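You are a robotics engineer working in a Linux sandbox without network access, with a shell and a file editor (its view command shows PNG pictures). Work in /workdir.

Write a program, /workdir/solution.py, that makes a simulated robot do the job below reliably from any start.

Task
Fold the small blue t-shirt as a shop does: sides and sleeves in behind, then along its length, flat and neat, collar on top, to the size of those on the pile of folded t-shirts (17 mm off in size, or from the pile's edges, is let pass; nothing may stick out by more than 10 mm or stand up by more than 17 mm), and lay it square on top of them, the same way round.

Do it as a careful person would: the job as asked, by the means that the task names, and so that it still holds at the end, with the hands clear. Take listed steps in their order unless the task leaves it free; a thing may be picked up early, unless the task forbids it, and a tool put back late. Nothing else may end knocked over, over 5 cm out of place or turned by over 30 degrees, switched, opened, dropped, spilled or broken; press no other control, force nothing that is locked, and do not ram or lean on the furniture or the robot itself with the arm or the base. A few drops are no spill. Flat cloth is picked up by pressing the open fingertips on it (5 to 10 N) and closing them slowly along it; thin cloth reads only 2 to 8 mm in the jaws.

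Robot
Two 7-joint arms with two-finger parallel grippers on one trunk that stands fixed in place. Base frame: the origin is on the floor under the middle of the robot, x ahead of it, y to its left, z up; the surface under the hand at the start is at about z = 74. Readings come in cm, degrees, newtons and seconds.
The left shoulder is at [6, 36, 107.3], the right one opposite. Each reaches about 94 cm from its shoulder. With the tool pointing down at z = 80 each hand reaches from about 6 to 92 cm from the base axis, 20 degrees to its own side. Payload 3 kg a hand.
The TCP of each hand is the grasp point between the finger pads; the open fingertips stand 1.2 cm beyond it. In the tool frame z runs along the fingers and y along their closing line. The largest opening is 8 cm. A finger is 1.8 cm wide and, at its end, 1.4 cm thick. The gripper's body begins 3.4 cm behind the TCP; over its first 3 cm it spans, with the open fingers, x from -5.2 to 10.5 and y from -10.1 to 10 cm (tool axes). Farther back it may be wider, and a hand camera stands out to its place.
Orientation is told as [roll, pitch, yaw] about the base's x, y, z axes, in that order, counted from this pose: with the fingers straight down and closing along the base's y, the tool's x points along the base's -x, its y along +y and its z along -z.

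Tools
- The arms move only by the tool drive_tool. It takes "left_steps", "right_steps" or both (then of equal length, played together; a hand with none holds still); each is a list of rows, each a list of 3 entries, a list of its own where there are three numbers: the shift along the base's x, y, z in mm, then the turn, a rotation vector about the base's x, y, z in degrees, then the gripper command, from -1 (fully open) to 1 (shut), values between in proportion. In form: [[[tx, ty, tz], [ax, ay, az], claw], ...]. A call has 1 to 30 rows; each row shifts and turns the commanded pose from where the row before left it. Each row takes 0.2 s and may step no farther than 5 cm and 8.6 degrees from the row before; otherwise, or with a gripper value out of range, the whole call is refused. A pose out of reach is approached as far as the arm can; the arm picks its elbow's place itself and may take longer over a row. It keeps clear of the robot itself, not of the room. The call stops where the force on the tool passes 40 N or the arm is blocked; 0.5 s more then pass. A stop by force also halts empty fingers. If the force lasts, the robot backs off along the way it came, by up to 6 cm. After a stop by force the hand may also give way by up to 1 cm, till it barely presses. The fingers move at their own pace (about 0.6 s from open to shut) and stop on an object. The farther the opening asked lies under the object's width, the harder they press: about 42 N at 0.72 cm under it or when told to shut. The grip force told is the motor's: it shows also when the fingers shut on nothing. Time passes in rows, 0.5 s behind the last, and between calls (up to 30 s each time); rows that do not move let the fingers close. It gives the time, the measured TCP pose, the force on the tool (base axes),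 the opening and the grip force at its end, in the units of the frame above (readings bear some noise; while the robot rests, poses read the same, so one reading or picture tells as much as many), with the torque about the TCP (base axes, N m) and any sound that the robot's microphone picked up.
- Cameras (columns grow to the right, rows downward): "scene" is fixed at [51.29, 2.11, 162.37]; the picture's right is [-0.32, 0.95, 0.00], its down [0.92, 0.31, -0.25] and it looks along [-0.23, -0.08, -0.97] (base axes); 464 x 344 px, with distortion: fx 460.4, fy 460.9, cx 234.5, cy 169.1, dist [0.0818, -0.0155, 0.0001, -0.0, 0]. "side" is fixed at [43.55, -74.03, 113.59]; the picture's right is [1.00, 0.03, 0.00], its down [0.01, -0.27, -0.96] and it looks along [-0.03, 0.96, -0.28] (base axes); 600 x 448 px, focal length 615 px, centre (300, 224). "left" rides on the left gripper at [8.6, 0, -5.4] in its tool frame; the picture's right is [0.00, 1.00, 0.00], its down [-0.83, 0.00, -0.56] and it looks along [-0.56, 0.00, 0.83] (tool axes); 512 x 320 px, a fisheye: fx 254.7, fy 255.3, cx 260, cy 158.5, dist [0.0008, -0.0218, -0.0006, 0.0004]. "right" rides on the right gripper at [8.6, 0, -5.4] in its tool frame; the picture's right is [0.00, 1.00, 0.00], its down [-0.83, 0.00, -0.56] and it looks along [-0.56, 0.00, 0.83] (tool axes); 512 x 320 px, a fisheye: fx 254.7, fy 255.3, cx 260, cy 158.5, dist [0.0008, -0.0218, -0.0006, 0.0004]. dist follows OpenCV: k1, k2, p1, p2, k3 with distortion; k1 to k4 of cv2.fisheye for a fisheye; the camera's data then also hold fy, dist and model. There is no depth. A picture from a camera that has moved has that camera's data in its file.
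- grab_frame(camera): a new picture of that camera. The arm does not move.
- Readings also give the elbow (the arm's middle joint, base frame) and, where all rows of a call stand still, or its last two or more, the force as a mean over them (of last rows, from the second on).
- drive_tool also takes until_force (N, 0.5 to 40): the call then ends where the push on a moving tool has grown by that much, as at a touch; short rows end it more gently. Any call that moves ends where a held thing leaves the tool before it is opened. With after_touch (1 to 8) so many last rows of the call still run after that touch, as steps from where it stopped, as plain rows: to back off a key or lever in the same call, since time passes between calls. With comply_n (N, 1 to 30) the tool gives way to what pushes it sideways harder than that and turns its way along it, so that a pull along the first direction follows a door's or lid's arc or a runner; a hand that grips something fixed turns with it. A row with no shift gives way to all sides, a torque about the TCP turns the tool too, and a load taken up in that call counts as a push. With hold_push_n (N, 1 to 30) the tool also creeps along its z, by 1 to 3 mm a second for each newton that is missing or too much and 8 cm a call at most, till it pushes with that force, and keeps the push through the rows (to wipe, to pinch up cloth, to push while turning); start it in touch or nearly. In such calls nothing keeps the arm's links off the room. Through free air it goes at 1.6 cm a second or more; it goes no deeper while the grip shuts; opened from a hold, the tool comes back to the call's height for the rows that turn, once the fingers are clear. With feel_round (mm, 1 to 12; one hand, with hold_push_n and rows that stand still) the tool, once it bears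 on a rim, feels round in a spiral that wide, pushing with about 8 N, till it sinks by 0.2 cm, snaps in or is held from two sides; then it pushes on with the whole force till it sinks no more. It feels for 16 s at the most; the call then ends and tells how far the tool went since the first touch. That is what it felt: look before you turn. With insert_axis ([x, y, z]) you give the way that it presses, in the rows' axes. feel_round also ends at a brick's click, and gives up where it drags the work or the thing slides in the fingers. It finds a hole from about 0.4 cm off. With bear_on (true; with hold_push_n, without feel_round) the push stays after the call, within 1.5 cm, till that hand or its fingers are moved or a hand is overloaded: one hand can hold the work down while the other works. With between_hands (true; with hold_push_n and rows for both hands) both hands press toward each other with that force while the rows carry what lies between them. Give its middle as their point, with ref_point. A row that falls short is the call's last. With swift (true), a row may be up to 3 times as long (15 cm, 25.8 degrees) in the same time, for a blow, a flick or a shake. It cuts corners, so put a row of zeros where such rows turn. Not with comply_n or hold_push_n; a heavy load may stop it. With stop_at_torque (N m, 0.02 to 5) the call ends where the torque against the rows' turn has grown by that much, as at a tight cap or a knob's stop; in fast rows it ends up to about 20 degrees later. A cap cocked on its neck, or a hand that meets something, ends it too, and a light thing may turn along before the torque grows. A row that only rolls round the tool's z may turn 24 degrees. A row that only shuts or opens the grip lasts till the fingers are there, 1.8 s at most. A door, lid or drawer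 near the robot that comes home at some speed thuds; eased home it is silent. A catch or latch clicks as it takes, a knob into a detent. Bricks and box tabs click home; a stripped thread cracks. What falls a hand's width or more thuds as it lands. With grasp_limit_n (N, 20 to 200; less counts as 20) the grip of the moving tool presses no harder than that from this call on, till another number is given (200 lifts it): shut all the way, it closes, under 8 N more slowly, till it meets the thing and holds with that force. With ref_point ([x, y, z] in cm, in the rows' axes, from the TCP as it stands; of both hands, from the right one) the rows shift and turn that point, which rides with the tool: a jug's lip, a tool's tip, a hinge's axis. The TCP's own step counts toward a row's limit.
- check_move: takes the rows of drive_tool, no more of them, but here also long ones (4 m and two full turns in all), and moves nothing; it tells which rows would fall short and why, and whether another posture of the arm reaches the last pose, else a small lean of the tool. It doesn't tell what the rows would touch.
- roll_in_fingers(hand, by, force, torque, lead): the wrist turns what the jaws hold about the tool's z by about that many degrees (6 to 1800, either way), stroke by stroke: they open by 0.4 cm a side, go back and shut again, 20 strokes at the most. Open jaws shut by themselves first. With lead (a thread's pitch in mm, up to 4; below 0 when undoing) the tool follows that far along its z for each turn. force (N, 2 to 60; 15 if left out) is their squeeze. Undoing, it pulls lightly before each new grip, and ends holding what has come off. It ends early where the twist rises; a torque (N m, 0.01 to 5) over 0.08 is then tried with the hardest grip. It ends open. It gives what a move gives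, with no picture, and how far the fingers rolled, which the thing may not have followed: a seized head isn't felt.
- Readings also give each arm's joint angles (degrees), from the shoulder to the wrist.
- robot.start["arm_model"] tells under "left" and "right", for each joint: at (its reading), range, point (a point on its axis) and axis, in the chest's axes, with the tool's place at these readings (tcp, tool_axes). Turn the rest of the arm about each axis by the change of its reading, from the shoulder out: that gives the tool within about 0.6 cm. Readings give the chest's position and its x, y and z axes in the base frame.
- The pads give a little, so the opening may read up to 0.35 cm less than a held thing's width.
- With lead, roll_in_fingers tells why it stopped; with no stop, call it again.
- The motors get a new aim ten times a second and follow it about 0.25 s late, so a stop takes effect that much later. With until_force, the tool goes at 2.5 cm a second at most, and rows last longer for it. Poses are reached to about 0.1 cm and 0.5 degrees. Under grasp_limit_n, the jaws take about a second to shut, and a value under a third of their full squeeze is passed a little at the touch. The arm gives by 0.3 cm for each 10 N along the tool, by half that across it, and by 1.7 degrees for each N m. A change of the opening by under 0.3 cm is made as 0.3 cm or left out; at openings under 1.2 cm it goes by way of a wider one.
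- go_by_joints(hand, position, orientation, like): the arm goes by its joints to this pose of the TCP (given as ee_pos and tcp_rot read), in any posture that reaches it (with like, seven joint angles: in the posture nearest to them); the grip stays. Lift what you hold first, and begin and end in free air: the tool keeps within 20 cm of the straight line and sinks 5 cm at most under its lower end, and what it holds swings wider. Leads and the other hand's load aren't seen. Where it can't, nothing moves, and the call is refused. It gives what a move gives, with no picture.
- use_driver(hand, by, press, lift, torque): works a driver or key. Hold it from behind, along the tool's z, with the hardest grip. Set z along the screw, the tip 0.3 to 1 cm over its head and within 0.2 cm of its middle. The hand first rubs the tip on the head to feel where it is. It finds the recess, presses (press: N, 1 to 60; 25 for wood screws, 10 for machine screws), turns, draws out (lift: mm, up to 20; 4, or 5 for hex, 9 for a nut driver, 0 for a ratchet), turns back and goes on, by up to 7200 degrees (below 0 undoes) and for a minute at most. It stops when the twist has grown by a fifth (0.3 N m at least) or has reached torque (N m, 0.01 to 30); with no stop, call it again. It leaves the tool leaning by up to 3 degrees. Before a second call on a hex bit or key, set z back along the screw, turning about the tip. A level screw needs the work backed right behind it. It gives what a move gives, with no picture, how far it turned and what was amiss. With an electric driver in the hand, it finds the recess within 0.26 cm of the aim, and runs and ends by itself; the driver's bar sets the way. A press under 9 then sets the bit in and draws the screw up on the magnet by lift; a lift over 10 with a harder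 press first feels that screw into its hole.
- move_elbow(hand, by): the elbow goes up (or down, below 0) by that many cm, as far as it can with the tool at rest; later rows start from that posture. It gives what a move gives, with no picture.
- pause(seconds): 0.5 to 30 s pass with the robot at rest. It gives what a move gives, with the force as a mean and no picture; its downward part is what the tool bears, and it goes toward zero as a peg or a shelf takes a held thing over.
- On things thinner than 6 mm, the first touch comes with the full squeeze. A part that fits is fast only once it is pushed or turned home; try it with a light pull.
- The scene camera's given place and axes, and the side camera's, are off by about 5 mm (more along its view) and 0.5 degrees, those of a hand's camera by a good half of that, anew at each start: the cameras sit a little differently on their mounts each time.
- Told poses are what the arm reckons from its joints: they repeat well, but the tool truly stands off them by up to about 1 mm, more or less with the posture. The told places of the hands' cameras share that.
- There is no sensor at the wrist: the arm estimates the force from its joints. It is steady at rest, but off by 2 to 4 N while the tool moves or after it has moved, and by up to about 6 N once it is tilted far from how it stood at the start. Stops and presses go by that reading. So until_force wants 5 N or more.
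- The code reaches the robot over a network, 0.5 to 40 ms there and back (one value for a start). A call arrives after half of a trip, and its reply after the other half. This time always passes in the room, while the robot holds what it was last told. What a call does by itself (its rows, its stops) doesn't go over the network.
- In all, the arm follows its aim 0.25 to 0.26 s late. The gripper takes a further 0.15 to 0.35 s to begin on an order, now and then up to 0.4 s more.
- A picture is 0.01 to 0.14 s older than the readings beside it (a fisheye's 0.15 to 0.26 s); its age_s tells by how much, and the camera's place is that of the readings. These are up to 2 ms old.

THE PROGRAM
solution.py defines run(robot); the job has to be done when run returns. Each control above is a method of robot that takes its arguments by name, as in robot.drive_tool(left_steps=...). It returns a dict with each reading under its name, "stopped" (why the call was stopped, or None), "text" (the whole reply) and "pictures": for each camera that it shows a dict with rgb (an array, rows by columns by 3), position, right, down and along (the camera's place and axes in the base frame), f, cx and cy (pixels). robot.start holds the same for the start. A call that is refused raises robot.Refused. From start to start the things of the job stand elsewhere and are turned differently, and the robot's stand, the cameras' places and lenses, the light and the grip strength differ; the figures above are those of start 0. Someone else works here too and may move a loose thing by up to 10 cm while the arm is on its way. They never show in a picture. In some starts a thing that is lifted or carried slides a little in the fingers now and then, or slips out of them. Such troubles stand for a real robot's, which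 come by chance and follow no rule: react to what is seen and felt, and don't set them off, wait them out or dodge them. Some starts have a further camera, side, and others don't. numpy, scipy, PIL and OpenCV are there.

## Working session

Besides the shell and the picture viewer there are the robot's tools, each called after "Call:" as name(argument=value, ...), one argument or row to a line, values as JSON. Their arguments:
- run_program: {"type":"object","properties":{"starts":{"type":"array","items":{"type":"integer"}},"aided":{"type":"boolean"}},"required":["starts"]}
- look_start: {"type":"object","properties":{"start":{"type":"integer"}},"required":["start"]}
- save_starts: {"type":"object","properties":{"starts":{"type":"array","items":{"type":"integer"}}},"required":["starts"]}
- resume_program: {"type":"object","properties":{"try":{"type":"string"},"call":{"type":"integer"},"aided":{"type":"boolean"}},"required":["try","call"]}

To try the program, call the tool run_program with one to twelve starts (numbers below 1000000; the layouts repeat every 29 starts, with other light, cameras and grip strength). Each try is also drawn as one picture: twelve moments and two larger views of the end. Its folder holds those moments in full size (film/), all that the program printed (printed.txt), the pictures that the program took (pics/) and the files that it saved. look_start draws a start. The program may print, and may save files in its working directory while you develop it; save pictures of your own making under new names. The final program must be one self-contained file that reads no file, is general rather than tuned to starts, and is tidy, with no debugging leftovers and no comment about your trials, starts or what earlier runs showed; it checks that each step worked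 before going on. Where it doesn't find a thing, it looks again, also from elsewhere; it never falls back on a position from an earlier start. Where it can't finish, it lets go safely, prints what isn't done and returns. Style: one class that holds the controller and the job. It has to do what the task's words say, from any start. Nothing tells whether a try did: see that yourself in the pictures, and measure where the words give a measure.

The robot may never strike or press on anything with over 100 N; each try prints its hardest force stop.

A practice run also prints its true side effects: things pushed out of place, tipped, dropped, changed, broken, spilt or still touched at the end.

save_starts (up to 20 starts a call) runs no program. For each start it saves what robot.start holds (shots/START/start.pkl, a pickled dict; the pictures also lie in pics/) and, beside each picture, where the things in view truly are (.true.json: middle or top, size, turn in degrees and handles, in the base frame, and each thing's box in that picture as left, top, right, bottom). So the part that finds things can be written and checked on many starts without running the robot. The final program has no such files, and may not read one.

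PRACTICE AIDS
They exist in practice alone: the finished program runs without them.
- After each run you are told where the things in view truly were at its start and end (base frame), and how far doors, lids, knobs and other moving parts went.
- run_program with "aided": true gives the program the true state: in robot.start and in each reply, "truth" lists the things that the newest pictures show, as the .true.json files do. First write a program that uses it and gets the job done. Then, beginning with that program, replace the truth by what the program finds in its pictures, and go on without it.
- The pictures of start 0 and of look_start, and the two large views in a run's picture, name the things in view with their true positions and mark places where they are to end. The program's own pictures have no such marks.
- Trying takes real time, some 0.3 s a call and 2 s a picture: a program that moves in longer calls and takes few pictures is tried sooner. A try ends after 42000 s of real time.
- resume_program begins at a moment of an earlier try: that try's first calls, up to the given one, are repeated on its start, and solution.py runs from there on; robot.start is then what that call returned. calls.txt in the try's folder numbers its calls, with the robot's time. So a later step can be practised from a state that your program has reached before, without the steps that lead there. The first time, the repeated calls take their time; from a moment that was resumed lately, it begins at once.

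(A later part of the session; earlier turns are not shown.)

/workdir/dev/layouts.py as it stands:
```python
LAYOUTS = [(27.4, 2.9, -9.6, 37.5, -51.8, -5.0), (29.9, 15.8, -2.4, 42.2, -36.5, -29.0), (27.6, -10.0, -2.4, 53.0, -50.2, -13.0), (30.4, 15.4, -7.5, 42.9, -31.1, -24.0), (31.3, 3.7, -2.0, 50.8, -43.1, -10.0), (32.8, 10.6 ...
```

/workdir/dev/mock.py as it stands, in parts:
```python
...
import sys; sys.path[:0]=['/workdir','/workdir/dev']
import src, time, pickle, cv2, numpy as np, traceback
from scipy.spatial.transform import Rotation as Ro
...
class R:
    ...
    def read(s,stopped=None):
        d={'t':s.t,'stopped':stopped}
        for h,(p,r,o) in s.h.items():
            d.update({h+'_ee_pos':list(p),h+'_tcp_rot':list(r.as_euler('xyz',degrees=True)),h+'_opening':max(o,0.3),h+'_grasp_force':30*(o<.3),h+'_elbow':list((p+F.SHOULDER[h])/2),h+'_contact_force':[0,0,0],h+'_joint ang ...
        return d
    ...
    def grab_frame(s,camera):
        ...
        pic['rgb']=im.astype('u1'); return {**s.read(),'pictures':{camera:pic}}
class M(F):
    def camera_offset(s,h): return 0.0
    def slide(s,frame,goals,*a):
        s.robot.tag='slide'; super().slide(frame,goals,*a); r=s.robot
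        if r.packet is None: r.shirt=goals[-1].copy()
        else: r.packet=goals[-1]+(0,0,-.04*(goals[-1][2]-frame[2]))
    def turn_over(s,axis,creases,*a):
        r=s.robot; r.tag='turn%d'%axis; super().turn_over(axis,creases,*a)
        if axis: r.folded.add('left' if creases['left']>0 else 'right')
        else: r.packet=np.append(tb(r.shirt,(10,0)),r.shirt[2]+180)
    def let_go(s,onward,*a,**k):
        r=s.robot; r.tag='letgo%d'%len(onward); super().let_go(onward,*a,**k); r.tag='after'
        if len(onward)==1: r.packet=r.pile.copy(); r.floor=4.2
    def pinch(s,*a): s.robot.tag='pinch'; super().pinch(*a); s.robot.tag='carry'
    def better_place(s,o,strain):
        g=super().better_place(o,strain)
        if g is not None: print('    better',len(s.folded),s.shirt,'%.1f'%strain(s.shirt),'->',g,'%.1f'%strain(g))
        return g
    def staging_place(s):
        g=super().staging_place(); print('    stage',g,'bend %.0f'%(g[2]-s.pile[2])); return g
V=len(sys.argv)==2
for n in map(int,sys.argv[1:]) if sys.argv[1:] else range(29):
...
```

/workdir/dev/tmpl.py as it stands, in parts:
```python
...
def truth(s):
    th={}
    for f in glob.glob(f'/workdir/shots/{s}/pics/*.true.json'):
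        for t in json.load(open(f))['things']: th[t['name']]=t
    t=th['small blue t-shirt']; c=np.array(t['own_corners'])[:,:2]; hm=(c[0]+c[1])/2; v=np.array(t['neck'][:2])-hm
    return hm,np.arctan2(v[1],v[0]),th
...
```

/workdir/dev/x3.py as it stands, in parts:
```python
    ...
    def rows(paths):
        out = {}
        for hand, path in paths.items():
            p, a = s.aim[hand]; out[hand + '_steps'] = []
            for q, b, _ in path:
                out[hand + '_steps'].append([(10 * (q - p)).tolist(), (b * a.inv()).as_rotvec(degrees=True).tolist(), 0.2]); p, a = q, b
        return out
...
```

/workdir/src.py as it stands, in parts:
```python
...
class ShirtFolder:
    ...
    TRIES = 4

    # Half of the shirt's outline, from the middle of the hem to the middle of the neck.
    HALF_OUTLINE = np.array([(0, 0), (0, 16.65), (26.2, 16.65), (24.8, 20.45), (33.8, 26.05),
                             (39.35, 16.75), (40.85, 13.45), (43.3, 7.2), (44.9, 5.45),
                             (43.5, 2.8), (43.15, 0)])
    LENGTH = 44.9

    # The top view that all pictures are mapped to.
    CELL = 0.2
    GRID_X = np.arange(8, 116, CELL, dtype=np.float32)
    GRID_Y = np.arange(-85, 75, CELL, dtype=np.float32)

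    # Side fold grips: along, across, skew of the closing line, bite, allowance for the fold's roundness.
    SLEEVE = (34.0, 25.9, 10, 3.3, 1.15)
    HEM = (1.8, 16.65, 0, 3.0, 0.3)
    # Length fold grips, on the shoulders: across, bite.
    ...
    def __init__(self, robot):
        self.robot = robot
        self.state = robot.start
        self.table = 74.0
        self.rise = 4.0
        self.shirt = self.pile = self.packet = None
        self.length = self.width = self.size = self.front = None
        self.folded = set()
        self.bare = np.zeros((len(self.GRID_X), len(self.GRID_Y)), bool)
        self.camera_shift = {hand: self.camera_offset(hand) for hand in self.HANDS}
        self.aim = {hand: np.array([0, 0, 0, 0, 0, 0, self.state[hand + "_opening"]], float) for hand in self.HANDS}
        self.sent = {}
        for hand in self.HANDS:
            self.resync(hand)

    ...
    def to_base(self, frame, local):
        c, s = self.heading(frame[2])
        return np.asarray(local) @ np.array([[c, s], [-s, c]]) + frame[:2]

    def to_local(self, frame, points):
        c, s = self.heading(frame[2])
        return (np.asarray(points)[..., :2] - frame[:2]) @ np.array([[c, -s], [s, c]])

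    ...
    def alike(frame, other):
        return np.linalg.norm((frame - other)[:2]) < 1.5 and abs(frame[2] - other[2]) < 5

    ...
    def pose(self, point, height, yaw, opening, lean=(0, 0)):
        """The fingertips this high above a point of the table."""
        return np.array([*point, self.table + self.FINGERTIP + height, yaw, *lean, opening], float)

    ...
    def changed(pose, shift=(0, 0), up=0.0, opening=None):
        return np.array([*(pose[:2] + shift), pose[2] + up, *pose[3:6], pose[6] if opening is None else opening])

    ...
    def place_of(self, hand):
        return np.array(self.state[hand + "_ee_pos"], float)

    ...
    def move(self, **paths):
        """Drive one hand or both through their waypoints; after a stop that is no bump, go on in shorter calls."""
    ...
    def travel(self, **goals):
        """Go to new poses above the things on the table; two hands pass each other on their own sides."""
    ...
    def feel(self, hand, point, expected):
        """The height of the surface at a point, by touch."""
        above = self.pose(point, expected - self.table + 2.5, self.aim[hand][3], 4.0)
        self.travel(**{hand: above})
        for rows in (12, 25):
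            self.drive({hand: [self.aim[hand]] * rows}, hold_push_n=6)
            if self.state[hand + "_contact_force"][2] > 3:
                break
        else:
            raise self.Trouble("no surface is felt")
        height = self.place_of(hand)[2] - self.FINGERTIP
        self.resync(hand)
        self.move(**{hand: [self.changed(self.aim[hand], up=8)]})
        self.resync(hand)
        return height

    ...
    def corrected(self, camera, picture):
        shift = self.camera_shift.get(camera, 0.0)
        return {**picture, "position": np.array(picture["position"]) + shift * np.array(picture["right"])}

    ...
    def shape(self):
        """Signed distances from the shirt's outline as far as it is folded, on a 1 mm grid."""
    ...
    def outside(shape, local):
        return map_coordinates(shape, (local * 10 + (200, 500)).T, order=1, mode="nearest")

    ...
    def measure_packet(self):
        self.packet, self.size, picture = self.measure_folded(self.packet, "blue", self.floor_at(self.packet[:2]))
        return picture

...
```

```bash
cd /workdir && cat > dev/tail.py <<'E'


import os, pickle, time, traceback
START = int(os.getcwd().split('start')[-1]) if 'start' in os.getcwd() else 0
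np.set_printoptions(precision=2, suppress=True, linewidth=250)
def log(*a):
    with open('log.txt', 'a') as f: print(*[round(float(x), 2) if isinstance(x, (float, np.floating)) else np.array(x) if isinstance(x, (list, tuple)) and x and isinstance(x[0], (float, np.floating)) else x for x in a], file=f)
class Dev(ShirtFolder):
    n = 0; truth = None; LIMIT = None; PATS = ()
    def snap(self, tag, *cams):
        out = []
        for c in cams:
            try: r = self.robot.grab_frame(camera=c)
            except Exception: continue
            p = r['pictures'][c]; out.append(self.corrected(c, p)); self.truth = r.get('truth')
            pickle.dump(out[-1], open(f'{self.n:02d}{tag}_{c}.pkl', 'wb')); cv2.imwrite(f'{self.n:02d}{tag}_{c}.png', p['rgb'][..., ::-1])
        self.n += 1
        return out
    def look(self, *cams):
        out = self.snap('look', *cams); log('  look', self.n - 1)
        for t in self.truth or []:
            if 'red t' in t['name']: log('  Tred', t['centre'], t['yaw'] + 90)
            if 'blue t' in t['name']: log('  Tblue', t['centre'], t['own_corners'], t['neck'], 'top', t['top_z'], t['corners'])
        return out
    def show(self, hands, stopped):
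        s = self.state
        log('  t=%.1f' % s['t'], stopped or '', *['|%s %s err%s F%s o%.2f g%.0f' % (h[0], s[h+'_ee_pos'], self.place_of(h)-self.sent[h][0], s[h+'_contact_force'], s[h+'_opening'], s[h+'_grasp_force']) for h in hands])
        log('    J', *['%s %s' % (s[h+'_elbow'], s[h+'_joint angles']) for h in hands])
    def drive(self, rows, **o):
        if self.LIMIT and not o: o['grasp_limit_n'] = self.LIMIT
        stopped = super().drive(rows, **o); self.show(rows, stopped)
        if stopped: log('STOP', {h: p[-1] for h, p in rows.items()}, stopped, self.state['text'][600:1200].replace('\n', ' / '))
        return stopped
    def raise_elbow(self, hand):
        t = self.state['t']; super().raise_elbow(hand)
        if self.state['t'] != t: log('elbow', hand); self.show([hand], self.state['stopped'])
    def pinch(self, grips, *a, **k):
        r = super().pinch(grips, *a, **k); log('pinch', [(self.state[h+'_opening'], self.state[h+'_grasp_force']) for h in grips]); return r
    def fit(self, points, frame):
        f, m = super().fit(points, frame)
        if len(points): b = self.outside(self.shape(), self.to_local(f, points)); log('fit', len(self.folded), f, m, 'stray', np.percentile(np.append(b[b < 18], 0), 98))
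        return f, m
    def beyond_packet(self, points):
        b = super().beyond_packet(points); log('corner', len(points), np.percentile(np.abs(b), 70), np.median(b)); return b
def logged(name):
    def f(self, *a, **k):
        try: r = getattr(ShirtFolder, name)(self, *a, **k)
        except ShirtFolder.Trouble as e: log(name, 'RAISED', repr(e)); raise
        log(name, *[x for x in a if isinstance(x, str)], *([x for x in r if not isinstance(x, dict)] if isinstance(r, tuple) else [r])); return r
    setattr(Dev, name, f)
for name in 'feel measure_folded better_place staging_place side_is_in length_is_folded lies_on_pile fold_side fold_length lay_on_pile square_up'.split(): logged(name)
def run(robot):
    d = Dev(robot); d.__dict__.update(VARIANTS.get(START, {})); log(VARIANTS.get(START, {}))
    try:
        d.run()
        if d.PATS and d.packet is not None and d.alike(d.packet, d.pile):
            path = []
            for along in d.PATS:
                over = d.pose(d.to_base(d.packet, (along, 0)), d.rise + 0.9, d.packet[2], 6.0)
                path += [d.changed(over, up=up) for up in (3.5, 1, 0.3, 0, 0, 3.5)]
            d.travel(right=path[0]); d.move(right=path); d.measure_packet()
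    except Exception as e: log('EXC', traceback.format_exc(limit=-4)); print('EXC', repr(e)[:150])
    d.snap('end', 'side', 'scene')
E
cat > dev/var.py <<'E'
P=(-4,0,4)
VARIANTS={59:dict(LIMIT=35),89:dict(PATS=P),94:dict(LIMIT=35,PATS=P),75:dict(LIMIT=35),111:dict(PATS=P),93:dict(LIMIT=35,PATS=P),69:dict(PATS=P),58:dict(LIMIT=35)}
E
cat src.py dev/tail.py dev/var.py > solution.py
mkdir -p /tmp/t_start94 && cd /tmp/t_start94 && python - <<'E'
import sys; sys.argv=['x','7','7']
src=open('/workdir/dev/mock.py').read().split("V=len(sys.argv)")[0]
src=src.replace("import src,","import solution as src,").replace("class M(F)","class M(src.Dev)")
exec(src)
r=R(7); M(r).run()
print(open('log.txt').read()[-1500:])
E
```

```text
Traceback (most recent call last):
  File "<stdin>", line 5, in <module>
  File "/workdir/solution.py", line 858, in run
    self.carry_out(*steps[0][1:])
    ~~~~~~~~~~~~~~^^^^^^^^^^^^^^^
  File "/workdir/solution.py", line 842, in carry_out
    step()
    ~~~~^^
  File "/workdir/solution.py", line 615, in survey
    top = self.feel("right", self.pile[:2], self.table + self.rise)
  File "/workdir/solution.py", line 918, in f
    try: r = getattr(ShirtFolder, name)(self, *a, **k)
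             ~~~~~~~~~~~~~~~~~~~~~~~~~~^^^^^^^^^^^^^^^
  File "/workdir/solution.py", line 249, in feel
    self.drive({hand: [self.aim[hand]] * rows}, hold_push_n=6)
    ~~~~~~~~~~^^^^^^^^^^^^^^^^^^^^^^^^^^^^^^^^^^^^^^^^^^^^^^^^
  File "/workdir/solution.py", line 903, in drive
    if stopped: log('STOP', {h: p[-1] for h, p in rows.items()}, stopped, self.state['text'][600:1200].replace('\n', ' / '))
                                                                          ~~~~~~~~~~^^^^^^^^
KeyError: 'text'
```

```bash
cd /workdir && sed -i "s/if stopped: log('STOP'/if stopped and 'hold_push_n' not in o: log('STOP'/" dev/tail.py && cat src.py dev/tail.py dev/var.py > solution.py && cat > dev/mockdev.py <<'E'
import sys, os; os.makedirs('/tmp/t_start94',exist_ok=True); os.chdir('/tmp/t_start94'); os.system('rm -f *')
text=open('/workdir/dev/mock.py').read().split("V=len(sys.argv)")[0]
exec(text.replace("import src,","import solution as src,").replace("class M(F)","class M(src.Dev)"))
r=R(7); M(r).run()
print(''.join(l for l in open('log.txt') if not l.startswith('  ')))
E
python dev/mockdev.py
```

```text
    better 0 [37.6 12.5 11.7] 9.4 -> [34.1  6.7 -0.3] 0.0
    stage [ 88.9 -26.5  -1. ] bend 30
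The shirt lies on the pile, folded to 22.7 by 18.9 cm; the pile measures 22.9 by 18.8 cm.
fit 0 [37.5 12.5 11.7] 1.0 stray 0.3
square_up [ 59.5 -35.4 -31. ] [17.7 17.7]
square_up [ 59.5 -35.4 -31. ] [17.7 17.7]
measure_folded red [ 59.5 -35.4 -31. ] [21.9 17.9]
feel right 78.2
feel left 74.3
square_up [ 59.4 -35.4 -31. ] [17.6 17.6]
square_up [ 59.4 -35.4 -31. ] [17.6 17.6]
measure_folded red [ 59.4 -35.4 -31. ] [21.8 17.8]
fit 0 [37.6 12.5 11.7] 1.0 stray 0.3
better_place [34.1  6.7 -0.3]
fit 0 [34.1  6.7 -0.3] 1.0 stray 0.3
better_place None
fit 0 [34.2  6.7 -0.2] 1.0 stray 0.28
pinch [(0.3, 30), (0.3, 30)]
fold_side right None
fit 1 [34.1  6.7 -0.3] 1.0 stray 0.31
side_is_in right True
fit 1 [34.1  6.6 -0.2] 1.0 stray 0.25
pinch [(0.3, 30), (0.3, 30)]
fold_side left None
fit 2 [34.1  6.6 -0.3] 1.0 stray 0.28
side_is_in left True
better_place None
fit 2 [34.2  6.7 -0.2] 1.0 stray 0.29
square_up [34.2  6.7 -0.2] [18.7 18.7]
pinch [(0.3, 30), (0.3, 30)]
fold_length None
square_up [ 44.1   6.6 179.7] [18.9 18.6]
measure_folded blue [ 44.1   6.6 179.7] [22.8 19. ]
length_is_folded True
square_up [ 59.4 -35.4 -31. ] [17.6 17.6]
square_up [ 59.4 -35.4 -31. ] [17.6 17.6]
measure_folded red [ 59.4 -35.4 -31. ] [21.8 17.8]
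staging_place [ 88.9 -26.5  -1. ]
square_up [50.1  6.6  2.8] [18.7 18.7]
measure_folded blue [50.1  6.6  2.8] [22.6 18.9]
square_up [ 88.8 -26.5  -1. ] [18.7 18.8]
measure_folded blue [ 88.8 -26.5  -1. ] [22.7 19. ]
square_up [ 59.3 -35.4 -31. ] [17.6 17.6]
square_up [ 59.3 -35.4 -31. ] [17.6 17.6]
measure_folded red [ 59.4 -35.4 -31. ] [21.8 17.8]
corner 62 0.15 -0.07
pinch [(0.3, 30)]
lay_on_pile None
square_up [ 59.3 -35.4 -31.1] [18.7 18.7]
measure_folded blue [ 59.4 -35.4 -31.1] [22.7 18.9]
lies_on_pile True
```

Call:
run_program(
  starts=[59,89,94,100,75,77,111,85,93,69,61,58],
  aided=true,
)

```text
start 59: the program ran to its end; ended at 53 s after 62 calls; force stops 0; side effects: none; picture: runs/017_start59/film.png
truly, at the start (base frame, cm): small blue t-shirt middle [53.0, 14.8, 74.2], its own corners (two of the hem, then the upper outer ends) [[29.2, -0.9, 74.2], [30.6, 32.4, 74.2], [65.6, 39.5, 74.3], [63.4, -11.0, 74.3]], the middle of its top edge [73.3, 13.9, 74.2], 100% lying open; folded red t-shirt middle [42.2, -36.5, 77.1], turned -119.0 degrees; folded yellow t-shirt middle [42.0, -35.7, 75.0], turned -121.0 degrees
truly, at the end (base frame, cm): small blue t-shirt middle [53.0, 14.8, 74.2], its own corners (two of the hem, then the upper outer ends) [[29.2, -0.9, 74.2], [30.6, 32.4, 74.2], [65.6, 39.5, 74.3], [63.4, -11.0, 74.3]], the middle of its top edge [73.3, 13.9, 74.2], 100% lying open
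Not done: folding the right side in, folding the left side in, folding the shirt along its length, laying it square on the pile (the shirt does not lie in the expected shape).

start 89: the program ran to its end; ended at 158 s after 87 calls; force stops 0; side effects: none; picture: runs/017_start89/film.png
truly, at the start (base frame, cm): small blue t-shirt middle [50.8, -10.9, 74.2], its own corners (two of the hem, then the upper outer ends) [[27.0, -26.6, 74.2], [28.3, 6.6, 74.2], [63.3, 13.8, 74.3], [61.3, -36.6, 74.3]], the middle of its top edge [71.1, -11.8, 74.2], 100% lying open; folded red t-shirt middle [53.0, -50.2, 77.1], turned -103.0 degrees; folded yellow t-shirt middle [52.8, -50.1, 75.0], turned -105.0 degrees
truly, at the end (base frame, cm): small blue t-shirt middle [51.7, -50.6, 79.2], its own corners (two of the hem, then the upper outer ends) [[61.3, -48.7, 79.0], [60.0, -55.5, 79.2], [53.1, -56.9, 79.0], [54.0, -54.9, 80.4]], the middle of its top edge [62.6, -53.9, 78.3], 29% lying open; folded red t-shirt middle [53.0, -50.2, 77.1], turned -103.0 degrees; folded yellow t-shirt middle [52.8, -50.1, 75.0], turned -105.0 degrees
The shirt lies on the pile, folded to 22.6 by 20.2 cm; the pile measures 23.2 by 19.2 cm.

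start 94: the program ran to its end; ended at 314 s after 215 calls; force stops 0; side effects: none; picture: runs/017_start94/film.png
truly, at the start (base frame, cm): small blue t-shirt middle [60.2, 17.3, 74.2], its own corners (two of the hem, then the upper outer ends) [[40.9, -3.7, 74.2], [34.1, 28.9, 74.2], [66.3, 44.4, 74.3], [76.6, -5.1, 74.3]], the middle of its top edge [80.1, 21.4, 74.2], 100% lying open; folded red t-shirt middle [59.4, -35.4, 77.1], turned -121.0 degrees; folded yellow t-shirt middle [59.2, -34.6, 75.0], turned -124.0 degrees
truly, at the end (base frame, cm): small blue t-shirt middle [60.2, 17.3, 74.2], its own corners (two of the hem, then the upper outer ends) [[40.9, -3.7, 74.2], [34.1, 28.9, 74.2], [66.3, 44.4, 74.2], [76.6, -5.1, 74.2]], the middle of its top edge [80.1, 21.4, 74.2], 100% lying open
Looking again: the cloth cannot be pinched
Looking again: the cloth cannot be pinched
Looking again: the cloth cannot be pinched
Looking again: the cloth cannot be pinched
Not done: folding the right side in, folding the left side in, folding the shirt along its length, laying it square on the pile (it went wrong each time).

start 100: the program ran to its end; ended at 93 s after 63 calls; force stops 0; side effects: none; picture: runs/017_start100/film.png
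truly, at the start (base frame, cm): small blue t-shirt middle [50.2, 17.1, 74.2], its own corners (two of the hem, then the upper outer ends) [[25.0, 3.8, 74.2], [29.6, 36.8, 74.2], [65.0, 40.5, 74.3], [58.1, -9.5, 74.3]], the middle of its top edge [70.3, 14.3, 74.2], 100% lying open; folded red t-shirt middle [38.6, -29.9, 77.1], turned -79.0 degrees; folded yellow t-shirt middle [38.5, -29.0, 75.0], turned -82.0 degrees
truly, at the end (base frame, cm): small blue t-shirt middle [55.9, 8.2, 74.6], its own corners (two of the hem, then the upper outer ends) [[33.4, 7.7, 75.7], [34.2, 14.6, 75.8], [65.7, 2.2, 75.5], [67.1, 12.1, 74.8]], the middle of its top edge [75.8, 5.3, 74.2], 55% lying open; folded red t-shirt middle [38.6, -30.0, 77.1], turned -79.0 degrees; folded yellow t-shirt middle [38.5, -29.0, 75.0], turned -82.0 degrees
Looking again: a hand fell short
Not done: folding the shirt along its length, laying it square on the pile (a hand fell short).

start 75: the program ran to its end; ended at 143 s after 84 calls; force stops 0; side effects: none; picture: runs/017_start75/film.png
truly, at the start (base frame, cm): small blue t-shirt middle [49.4, -4.8, 74.2], its own corners (two of the hem, then the upper outer ends) [[26.8, -22.2, 74.2], [25.7, 11.1, 74.2], [60.1, 20.8, 74.3], [61.7, -29.6, 74.3]], the middle of its top edge [69.7, -4.1, 74.2], 100% lying open; folded red t-shirt middle [45.8, -50.6, 77.1], turned -113.0 degrees; folded yellow t-shirt middle [45.6, -49.7, 75.0], turned -116.0 degrees
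truly, at the end (base frame, cm): small blue t-shirt middle [44.5, -49.4, 79.4], its own corners (two of the hem, then the upper outer ends) [[55.2, -48.8, 79.7], [52.5, -53.5, 79.5], [45.0, -54.9, 79.1], [44.1, -50.6, 80.5]], the middle of its top edge [54.2, -52.9, 79.0], 28% lying open; folded red t-shirt middle [45.8, -50.6, 77.1], turned -113.0 degrees; folded yellow t-shirt middle [45.6, -49.7, 75.0], turned -116.0 degrees
The shirt lies on the pile, folded to 21.3 by 19.5 cm; the pile measures 22.5 by 18.6 cm.

start 77: the program ran to its end; ended at 139 s after 81 calls; force stops 0; side effects: none; picture: runs/017_start77/film.png
truly, at the start (base frame, cm): small blue t-shirt middle [60.4, 5.4, 74.2], its own corners (two of the hem, then the upper outer ends) [[37.0, -10.9, 74.2], [37.6, 22.4, 74.2], [72.3, 30.4, 74.3], [71.4, -20.1, 74.3]], the middle of its top edge [80.7, 5.0, 74.2], 100% lying open; folded red t-shirt middle [61.9, -37.5, 77.1], turned -84.0 degrees; folded yellow t-shirt middle [62.0, -36.9, 75.0], turned -87.0 degrees
truly, at the end (base frame, cm): small blue t-shirt middle [60.2, -38.2, 79.3], its own corners (two of the hem, then the upper outer ends) [[67.3, -34.5, 79.4], [68.0, -41.1, 79.1], [66.5, -41.2, 79.1], [64.4, -41.9, 80.0]], the middle of its top edge [71.9, -35.9, 78.3], 30% lying open; folded red t-shirt middle [61.9, -37.5, 77.1], turned -84.0 degrees; folded yellow t-shirt middle [62.0, -36.9, 75.0], turned -87.0 degrees
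The shirt lies on the pile, folded to 24.0 by 19.9 cm; the pile measures 23.3 by 19.3 cm.

start 111: the program ran to its end; ended at 240 s after 151 calls; force stops 0; side effects: none; picture: runs/017_start111/film.png
truly, at the start (base frame, cm): small blue t-shirt middle [43.3, 6.7, 74.2], its own corners (two of the hem, then the upper outer ends) [[20.2, -10.0, 74.2], [20.1, 23.3, 74.2], [54.7, 32.0, 74.3], [54.9, -18.5, 74.3]], the middle of its top edge [63.6, 6.8, 74.2], 100% lying open; folded red t-shirt middle [51.4, -38.6, 77.1], turned -56.0 degrees; folded yellow t-shirt middle [51.0, -38.7, 75.0], turned -59.0 degrees
truly, at the end (base frame, cm): small blue t-shirt middle [52.9, 8.0, 75.3], its own corners (two of the hem, then the upper outer ends) [[32.2, 3.4, 75.7], [32.1, 8.7, 75.5], [61.6, 4.4, 77.6], [63.7, 12.2, 75.5]], the middle of its top edge [62.1, 15.4, 74.2], 44% lying open; folded red t-shirt middle [51.4, -38.6, 77.1], turned -56.0 degrees; folded yellow t-shirt middle [51.0, -38.7, 75.0], turned -59.0 degrees
Looking again: the cloth slipped out
Looking again: the cloth cannot be pinched
Looking again: the cloth cannot be pinched
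Looking again: the cloth cannot be pinched
Not done: folding the shirt along its length, laying it square on the pile (it went wrong each time).

start 85: the program ran to its end; ended at 156 s after 87 calls; force stops 0; side effects: none; picture: runs/017_start85/film.png
truly, at the start (base frame, cm): small blue t-shirt middle [59.1, 15.5, 74.2], its own corners (two of the hem, then the upper outer ends) [[36.9, -2.3, 74.2], [35.1, 30.9, 74.2], [69.2, 41.4, 74.3], [71.9, -9.0, 74.3]], the middle of its top edge [79.4, 16.6, 74.2], 100% lying open; folded red t-shirt middle [61.4, -34.6, 77.1], turned -88.0 degrees; folded yellow t-shirt middle [61.3, -34.2, 75.0], turned -90.0 degrees
truly, at the end (base frame, cm): small blue t-shirt middle [59.4, -35.2, 79.2], its own corners (two of the hem, then the upper outer ends) [[67.6, -30.0, 79.1], [68.0, -38.5, 79.1], [63.2, -31.2, 78.6], [63.3, -39.4, 79.6]], the middle of its top edge [71.1, -34.0, 78.3], 30% lying open; folded red t-shirt middle [61.4, -34.7, 77.1], turned -88.0 degrees; folded yellow t-shirt middle [61.3, -34.2, 75.0], turned -90.0 degrees
The shirt lies on the pile, folded to 23.7 by 20.6 cm; the pile measures 23.2 by 19.4 cm.

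start 93: the program ran to its end; ended at 104 s after 66 calls; force stops 0; side effects: none; picture: runs/017_start93/film.png
truly, at the start (base frame, cm): small blue t-shirt middle [52.9, 6.8, 74.2], its own corners (two of the hem, then the upper outer ends) [[26.4, -3.6, 74.2], [34.5, 28.7, 74.2], [70.2, 28.5, 74.3], [57.8, -20.5, 74.3]], the middle of its top edge [72.6, 1.8, 74.2], 100% lying open; folded red t-shirt middle [53.9, -33.4, 77.1], turned -62.0 degrees; folded yellow t-shirt middle [53.6, -33.5, 75.0], turned -65.0 degrees
truly, at the end (base frame, cm): small blue t-shirt middle [55.7, 9.6, 74.6], its own corners (two of the hem, then the upper outer ends) [[33.1, 11.5, 75.5], [35.1, 17.7, 75.8], [65.1, 2.1, 75.5], [67.1, 11.3, 74.9]], the middle of its top edge [75.2, 4.8, 74.2], 56% lying open
Looking again: stopped in row 2 (left hand): the arm was blocked (arm near the other arm); the commanded pose is now the measured one
Not done: folding the shirt along its length, laying it square on the pile (a hand fell short).

start 69: the program ran to its end; ended at 93 s after 62 calls; force stops 0; side effects: none; picture: runs/017_start69/film.png
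truly, at the start (base frame, cm): small blue t-shirt middle [52.1, 11.2, 74.2], its own corners (two of the hem, then the upper outer ends) [[25.2, 1.6, 74.2], [34.4, 33.6, 74.2], [70.1, 32.3, 74.3], [56.2, -16.2, 74.3]], the middle of its top edge [71.6, 5.6, 74.2], 100% lying open; folded red t-shirt middle [49.8, -40.1, 77.1], turned -111.0 degrees; folded yellow t-shirt middle [49.6, -39.4, 75.0], turned -114.0 degrees
truly, at the end (base frame, cm): small blue t-shirt middle [56.0, 8.1, 74.7], its own corners (two of the hem, then the upper outer ends) [[33.5, 10.7, 75.6], [35.5, 17.4, 75.8], [65.3, 0.5, 75.5], [67.9, 8.0, 75.2]], the middle of its top edge [75.4, 2.7, 74.2], 55% lying open
Looking again: a hand fell short
Not done: folding the shirt along its length, laying it square on the pile (a hand fell short).

start 61: the program ran to its end; ended at 89 s after 60 calls; force stops 0; side effects: none; picture: runs/017_start61/film.png
truly, at the start (base frame, cm): small blue t-shirt middle [53.3, 12.4, 74.2], its own corners (two of the hem, then the upper outer ends) [[28.2, -1.1, 74.2], [32.5, 31.9, 74.2], [68.0, 35.9, 74.3], [61.2, -14.1, 74.2]], the middle of its top edge [73.4, 9.7, 74.2], 100% lying open; folded red t-shirt middle [42.9, -31.1, 77.1], turned -114.0 degrees; folded yellow t-shirt middle [42.7, -30.2, 75.0], turned -117.0 degrees
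truly, at the end (base frame, cm): small blue t-shirt middle [55.9, 8.4, 74.6], its own corners (two of the hem, then the upper outer ends) [[33.7, 8.3, 75.7], [34.1, 14.2, 75.7], [66.1, 2.2, 75.3], [67.1, 11.9, 74.7]], the middle of its top edge [75.7, 5.8, 74.2], 55% lying open; folded yellow t-shirt middle [42.7, -30.2, 75.0], turned -117.0 degrees; folded red t-shirt middle [42.9, -31.1, 77.1], turned -114.0 degrees
Looking again: a hand fell short
Not done: folding the shirt along its length, laying it square on the pile (a hand fell short).

start 58: the program ran to its end; ended at 139 s after 82 calls; force stops 0; side effects: none; picture: runs/017_start58/film.png
truly, at the start (base frame, cm): small blue t-shirt middle [50.2, -0.9, 74.2], its own corners (two of the hem, then the upper outer ends) [[24.6, -13.5, 74.2], [30.2, 19.4, 74.2], [65.7, 22.0, 74.3], [57.2, -27.7, 74.3]], the middle of its top edge [70.2, -4.3, 74.2], 100% lying open; folded red t-shirt middle [37.5, -51.8, 77.1], turned -95.0 degrees; folded yellow t-shirt middle [37.4, -52.0, 75.0], turned -98.0 degrees
truly, at the end (base frame, cm): small blue t-shirt middle [35.2, -51.9, 79.3], its own corners (two of the hem, then the upper outer ends) [[44.7, -49.0, 79.2], [44.2, -54.4, 79.0], [36.8, -56.1, 79.5], [37.4, -57.3, 80.2]], the middle of its top edge [46.2, -51.3, 78.4], 27% lying open; folded red t-shirt middle [37.5, -51.9, 77.1], turned -95.0 degrees; folded yellow t-shirt middle [37.4, -52.0, 75.0], turned -98.0 degrees
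The shirt lies on the pile, folded to 22.4 by 19.1 cm; the pile measures 22.9 by 19.0 cm.
```

```bash
cd /workdir; for s in 59 89 94 100 75 77 111 85 93 69 61 58; do echo "$s $(grep -E '^feel' runs/017_start$s/log.txt | tr '\n' ' ') $(grep -E '^pinch' runs/017_start$s/log.txt | cut -c7- | head -6| tr '\n' ' ')"; done; for s in 59 94 111; do echo == $s; grep -E -B7 '^feel left' runs/017_start$s/log.txt | grep -v '   J' | cut -c1-200; done
```

```text
59 feel right 77.71 feel left 75.84  
89 feel right 77.75 feel left 74.26  [(0.37, 34.3), (0.22, 33.9)] [(0.22, 33.5), (0.3, 8.8)] [(0.78, 5.6), (0.48, 9.3)] [(0.59, 18.7)] 
94 feel right 77.7 feel left 75.59  [(0.0, 25.6), (0.0, 25.6)] [(0.0, 26.4), (0.0, 25.6)] [(0.0, 25.9), (0.0, 25.6)] [(0.0, 26.0), (0.0, 24.0)] [(0.0, 25.3), (0.0, 24.0)] [(0.0, 25.1), (0.0, 26.1)] 
100 feel right 77.74 feel left 74.27  [(0.37, 6.9), (0.22, 36.1)] [(0.22, 17.8), (0.33, 8.2)] 
75 feel right 77.94 feel left 74.27  [(0.35, 43.9), (0.22, 44.3)] [(0.22, 43.3), (0.35, 38.5)] [(0.42, 42.0), (0.38, 33.2)] [(0.38, 43.7)] 
77 feel right 77.7 feel left 74.26  [(0.42, 9.8), (0.21, 39.9)] [(0.28, 10.8), (0.28, 40.3)] [(0.38, 40.2), (0.42, 40.1)] [(0.56, 30.9)] 
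111 feel right 78.0 feel left 74.28  [(0.36, 18.3), (0.23, 29.3)] [(0.31, 4.9), (0.42, 28.8)] [(0.29, 5.1), (0.14, 0.8)] [(0.0, 20.7), (0.0, 22.3)] [(0.0, 22.7), (0.0, 21.0)] [(0.0, 20.5), (0.0, 21.6)] 
85 feel right 77.66 feel left 74.29  [(0.35, 40.2), (0.3, 4.5)] [(0.25, 40.2), (0.34, 8.9)] [(0.4, 40.3), (0.42, 40.0)] [(0.55, 40.0)] 
93 feel right 77.85 feel left 74.27  [(0.36, 6.7), (0.27, 8.7)] [(0.28, 8.6), (0.29, 37.3)] 
69 feel right 77.69 feel left 74.27  [(0.27, 16.5), (0.27, 9.7)] [(0.27, 14.0), (0.3, 6.2)] 
61 feel right 77.75 feel left 74.24  [(0.3, 28.7), (0.29, 6.7)] [(0.29, 7.2), (0.26, 29.1)] 
58 feel right 77.67 feel left 74.27  [(0.34, 9.6), (0.32, 5.2)] [(0.24, 33.1), (0.3, 33.1)] [(0.43, 20.8), (0.34, 33.1)] [(0.66, 24.2)] 
== 59
feel right 77.71
  t=18.3  |l [50.35, 22.81, 77.74] err[-0.01 -0.02  0.04] F[1.2, 0.5, 3.2] o3.95 g0
  t=21.2  |l [50.3, 22.83, 77.04] err[-0.06  0.   -0.66] F[0.8, 0.1, 3.9] o3.95 g0
  t=22.2  |l [50.31, 22.92, 85.08] err[0.01 0.09 0.04] F[0.3, -0.4, -0.8] o3.95 g0
feel left 75.84
== 94
feel right 77.7
  t=19.4  |l [55.63, 24.54, 77.77] err[-0.01 -0.01  0.07] F[-0.1, 0.8, 2.1] o3.99 g0
  t=22.3  |l [55.63, 24.55, 76.79] err[-0.01 -0.   -0.91] F[0.1, 0.1, 3.4] o3.99 g0
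  t=23.3  |l [55.59, 24.53, 84.79] err[-0.04 -0.02  0.  ] F[0.1, 0.4, -0.3] o3.99 g0
feel left 75.59
== 111
  t=15.9  |l [39.78, 14.48, 76.32] err[-0.05  0.06 -1.38] F[-0.3, -0.5, -0.4] o4.00 g0
  t=21.4 a hand fell short |l [39.89, 14.46, 75.48] err[0. 0. 0.] F[-0.7, 0.1, 5.9] o4.00 g0
  t=22.4  |l [39.78, 14.45, 83.27] err[-0.11 -0.01 -0.21] F[-1.1, 0.8, 0.2] o4.00 g0
feel left 74.28
```

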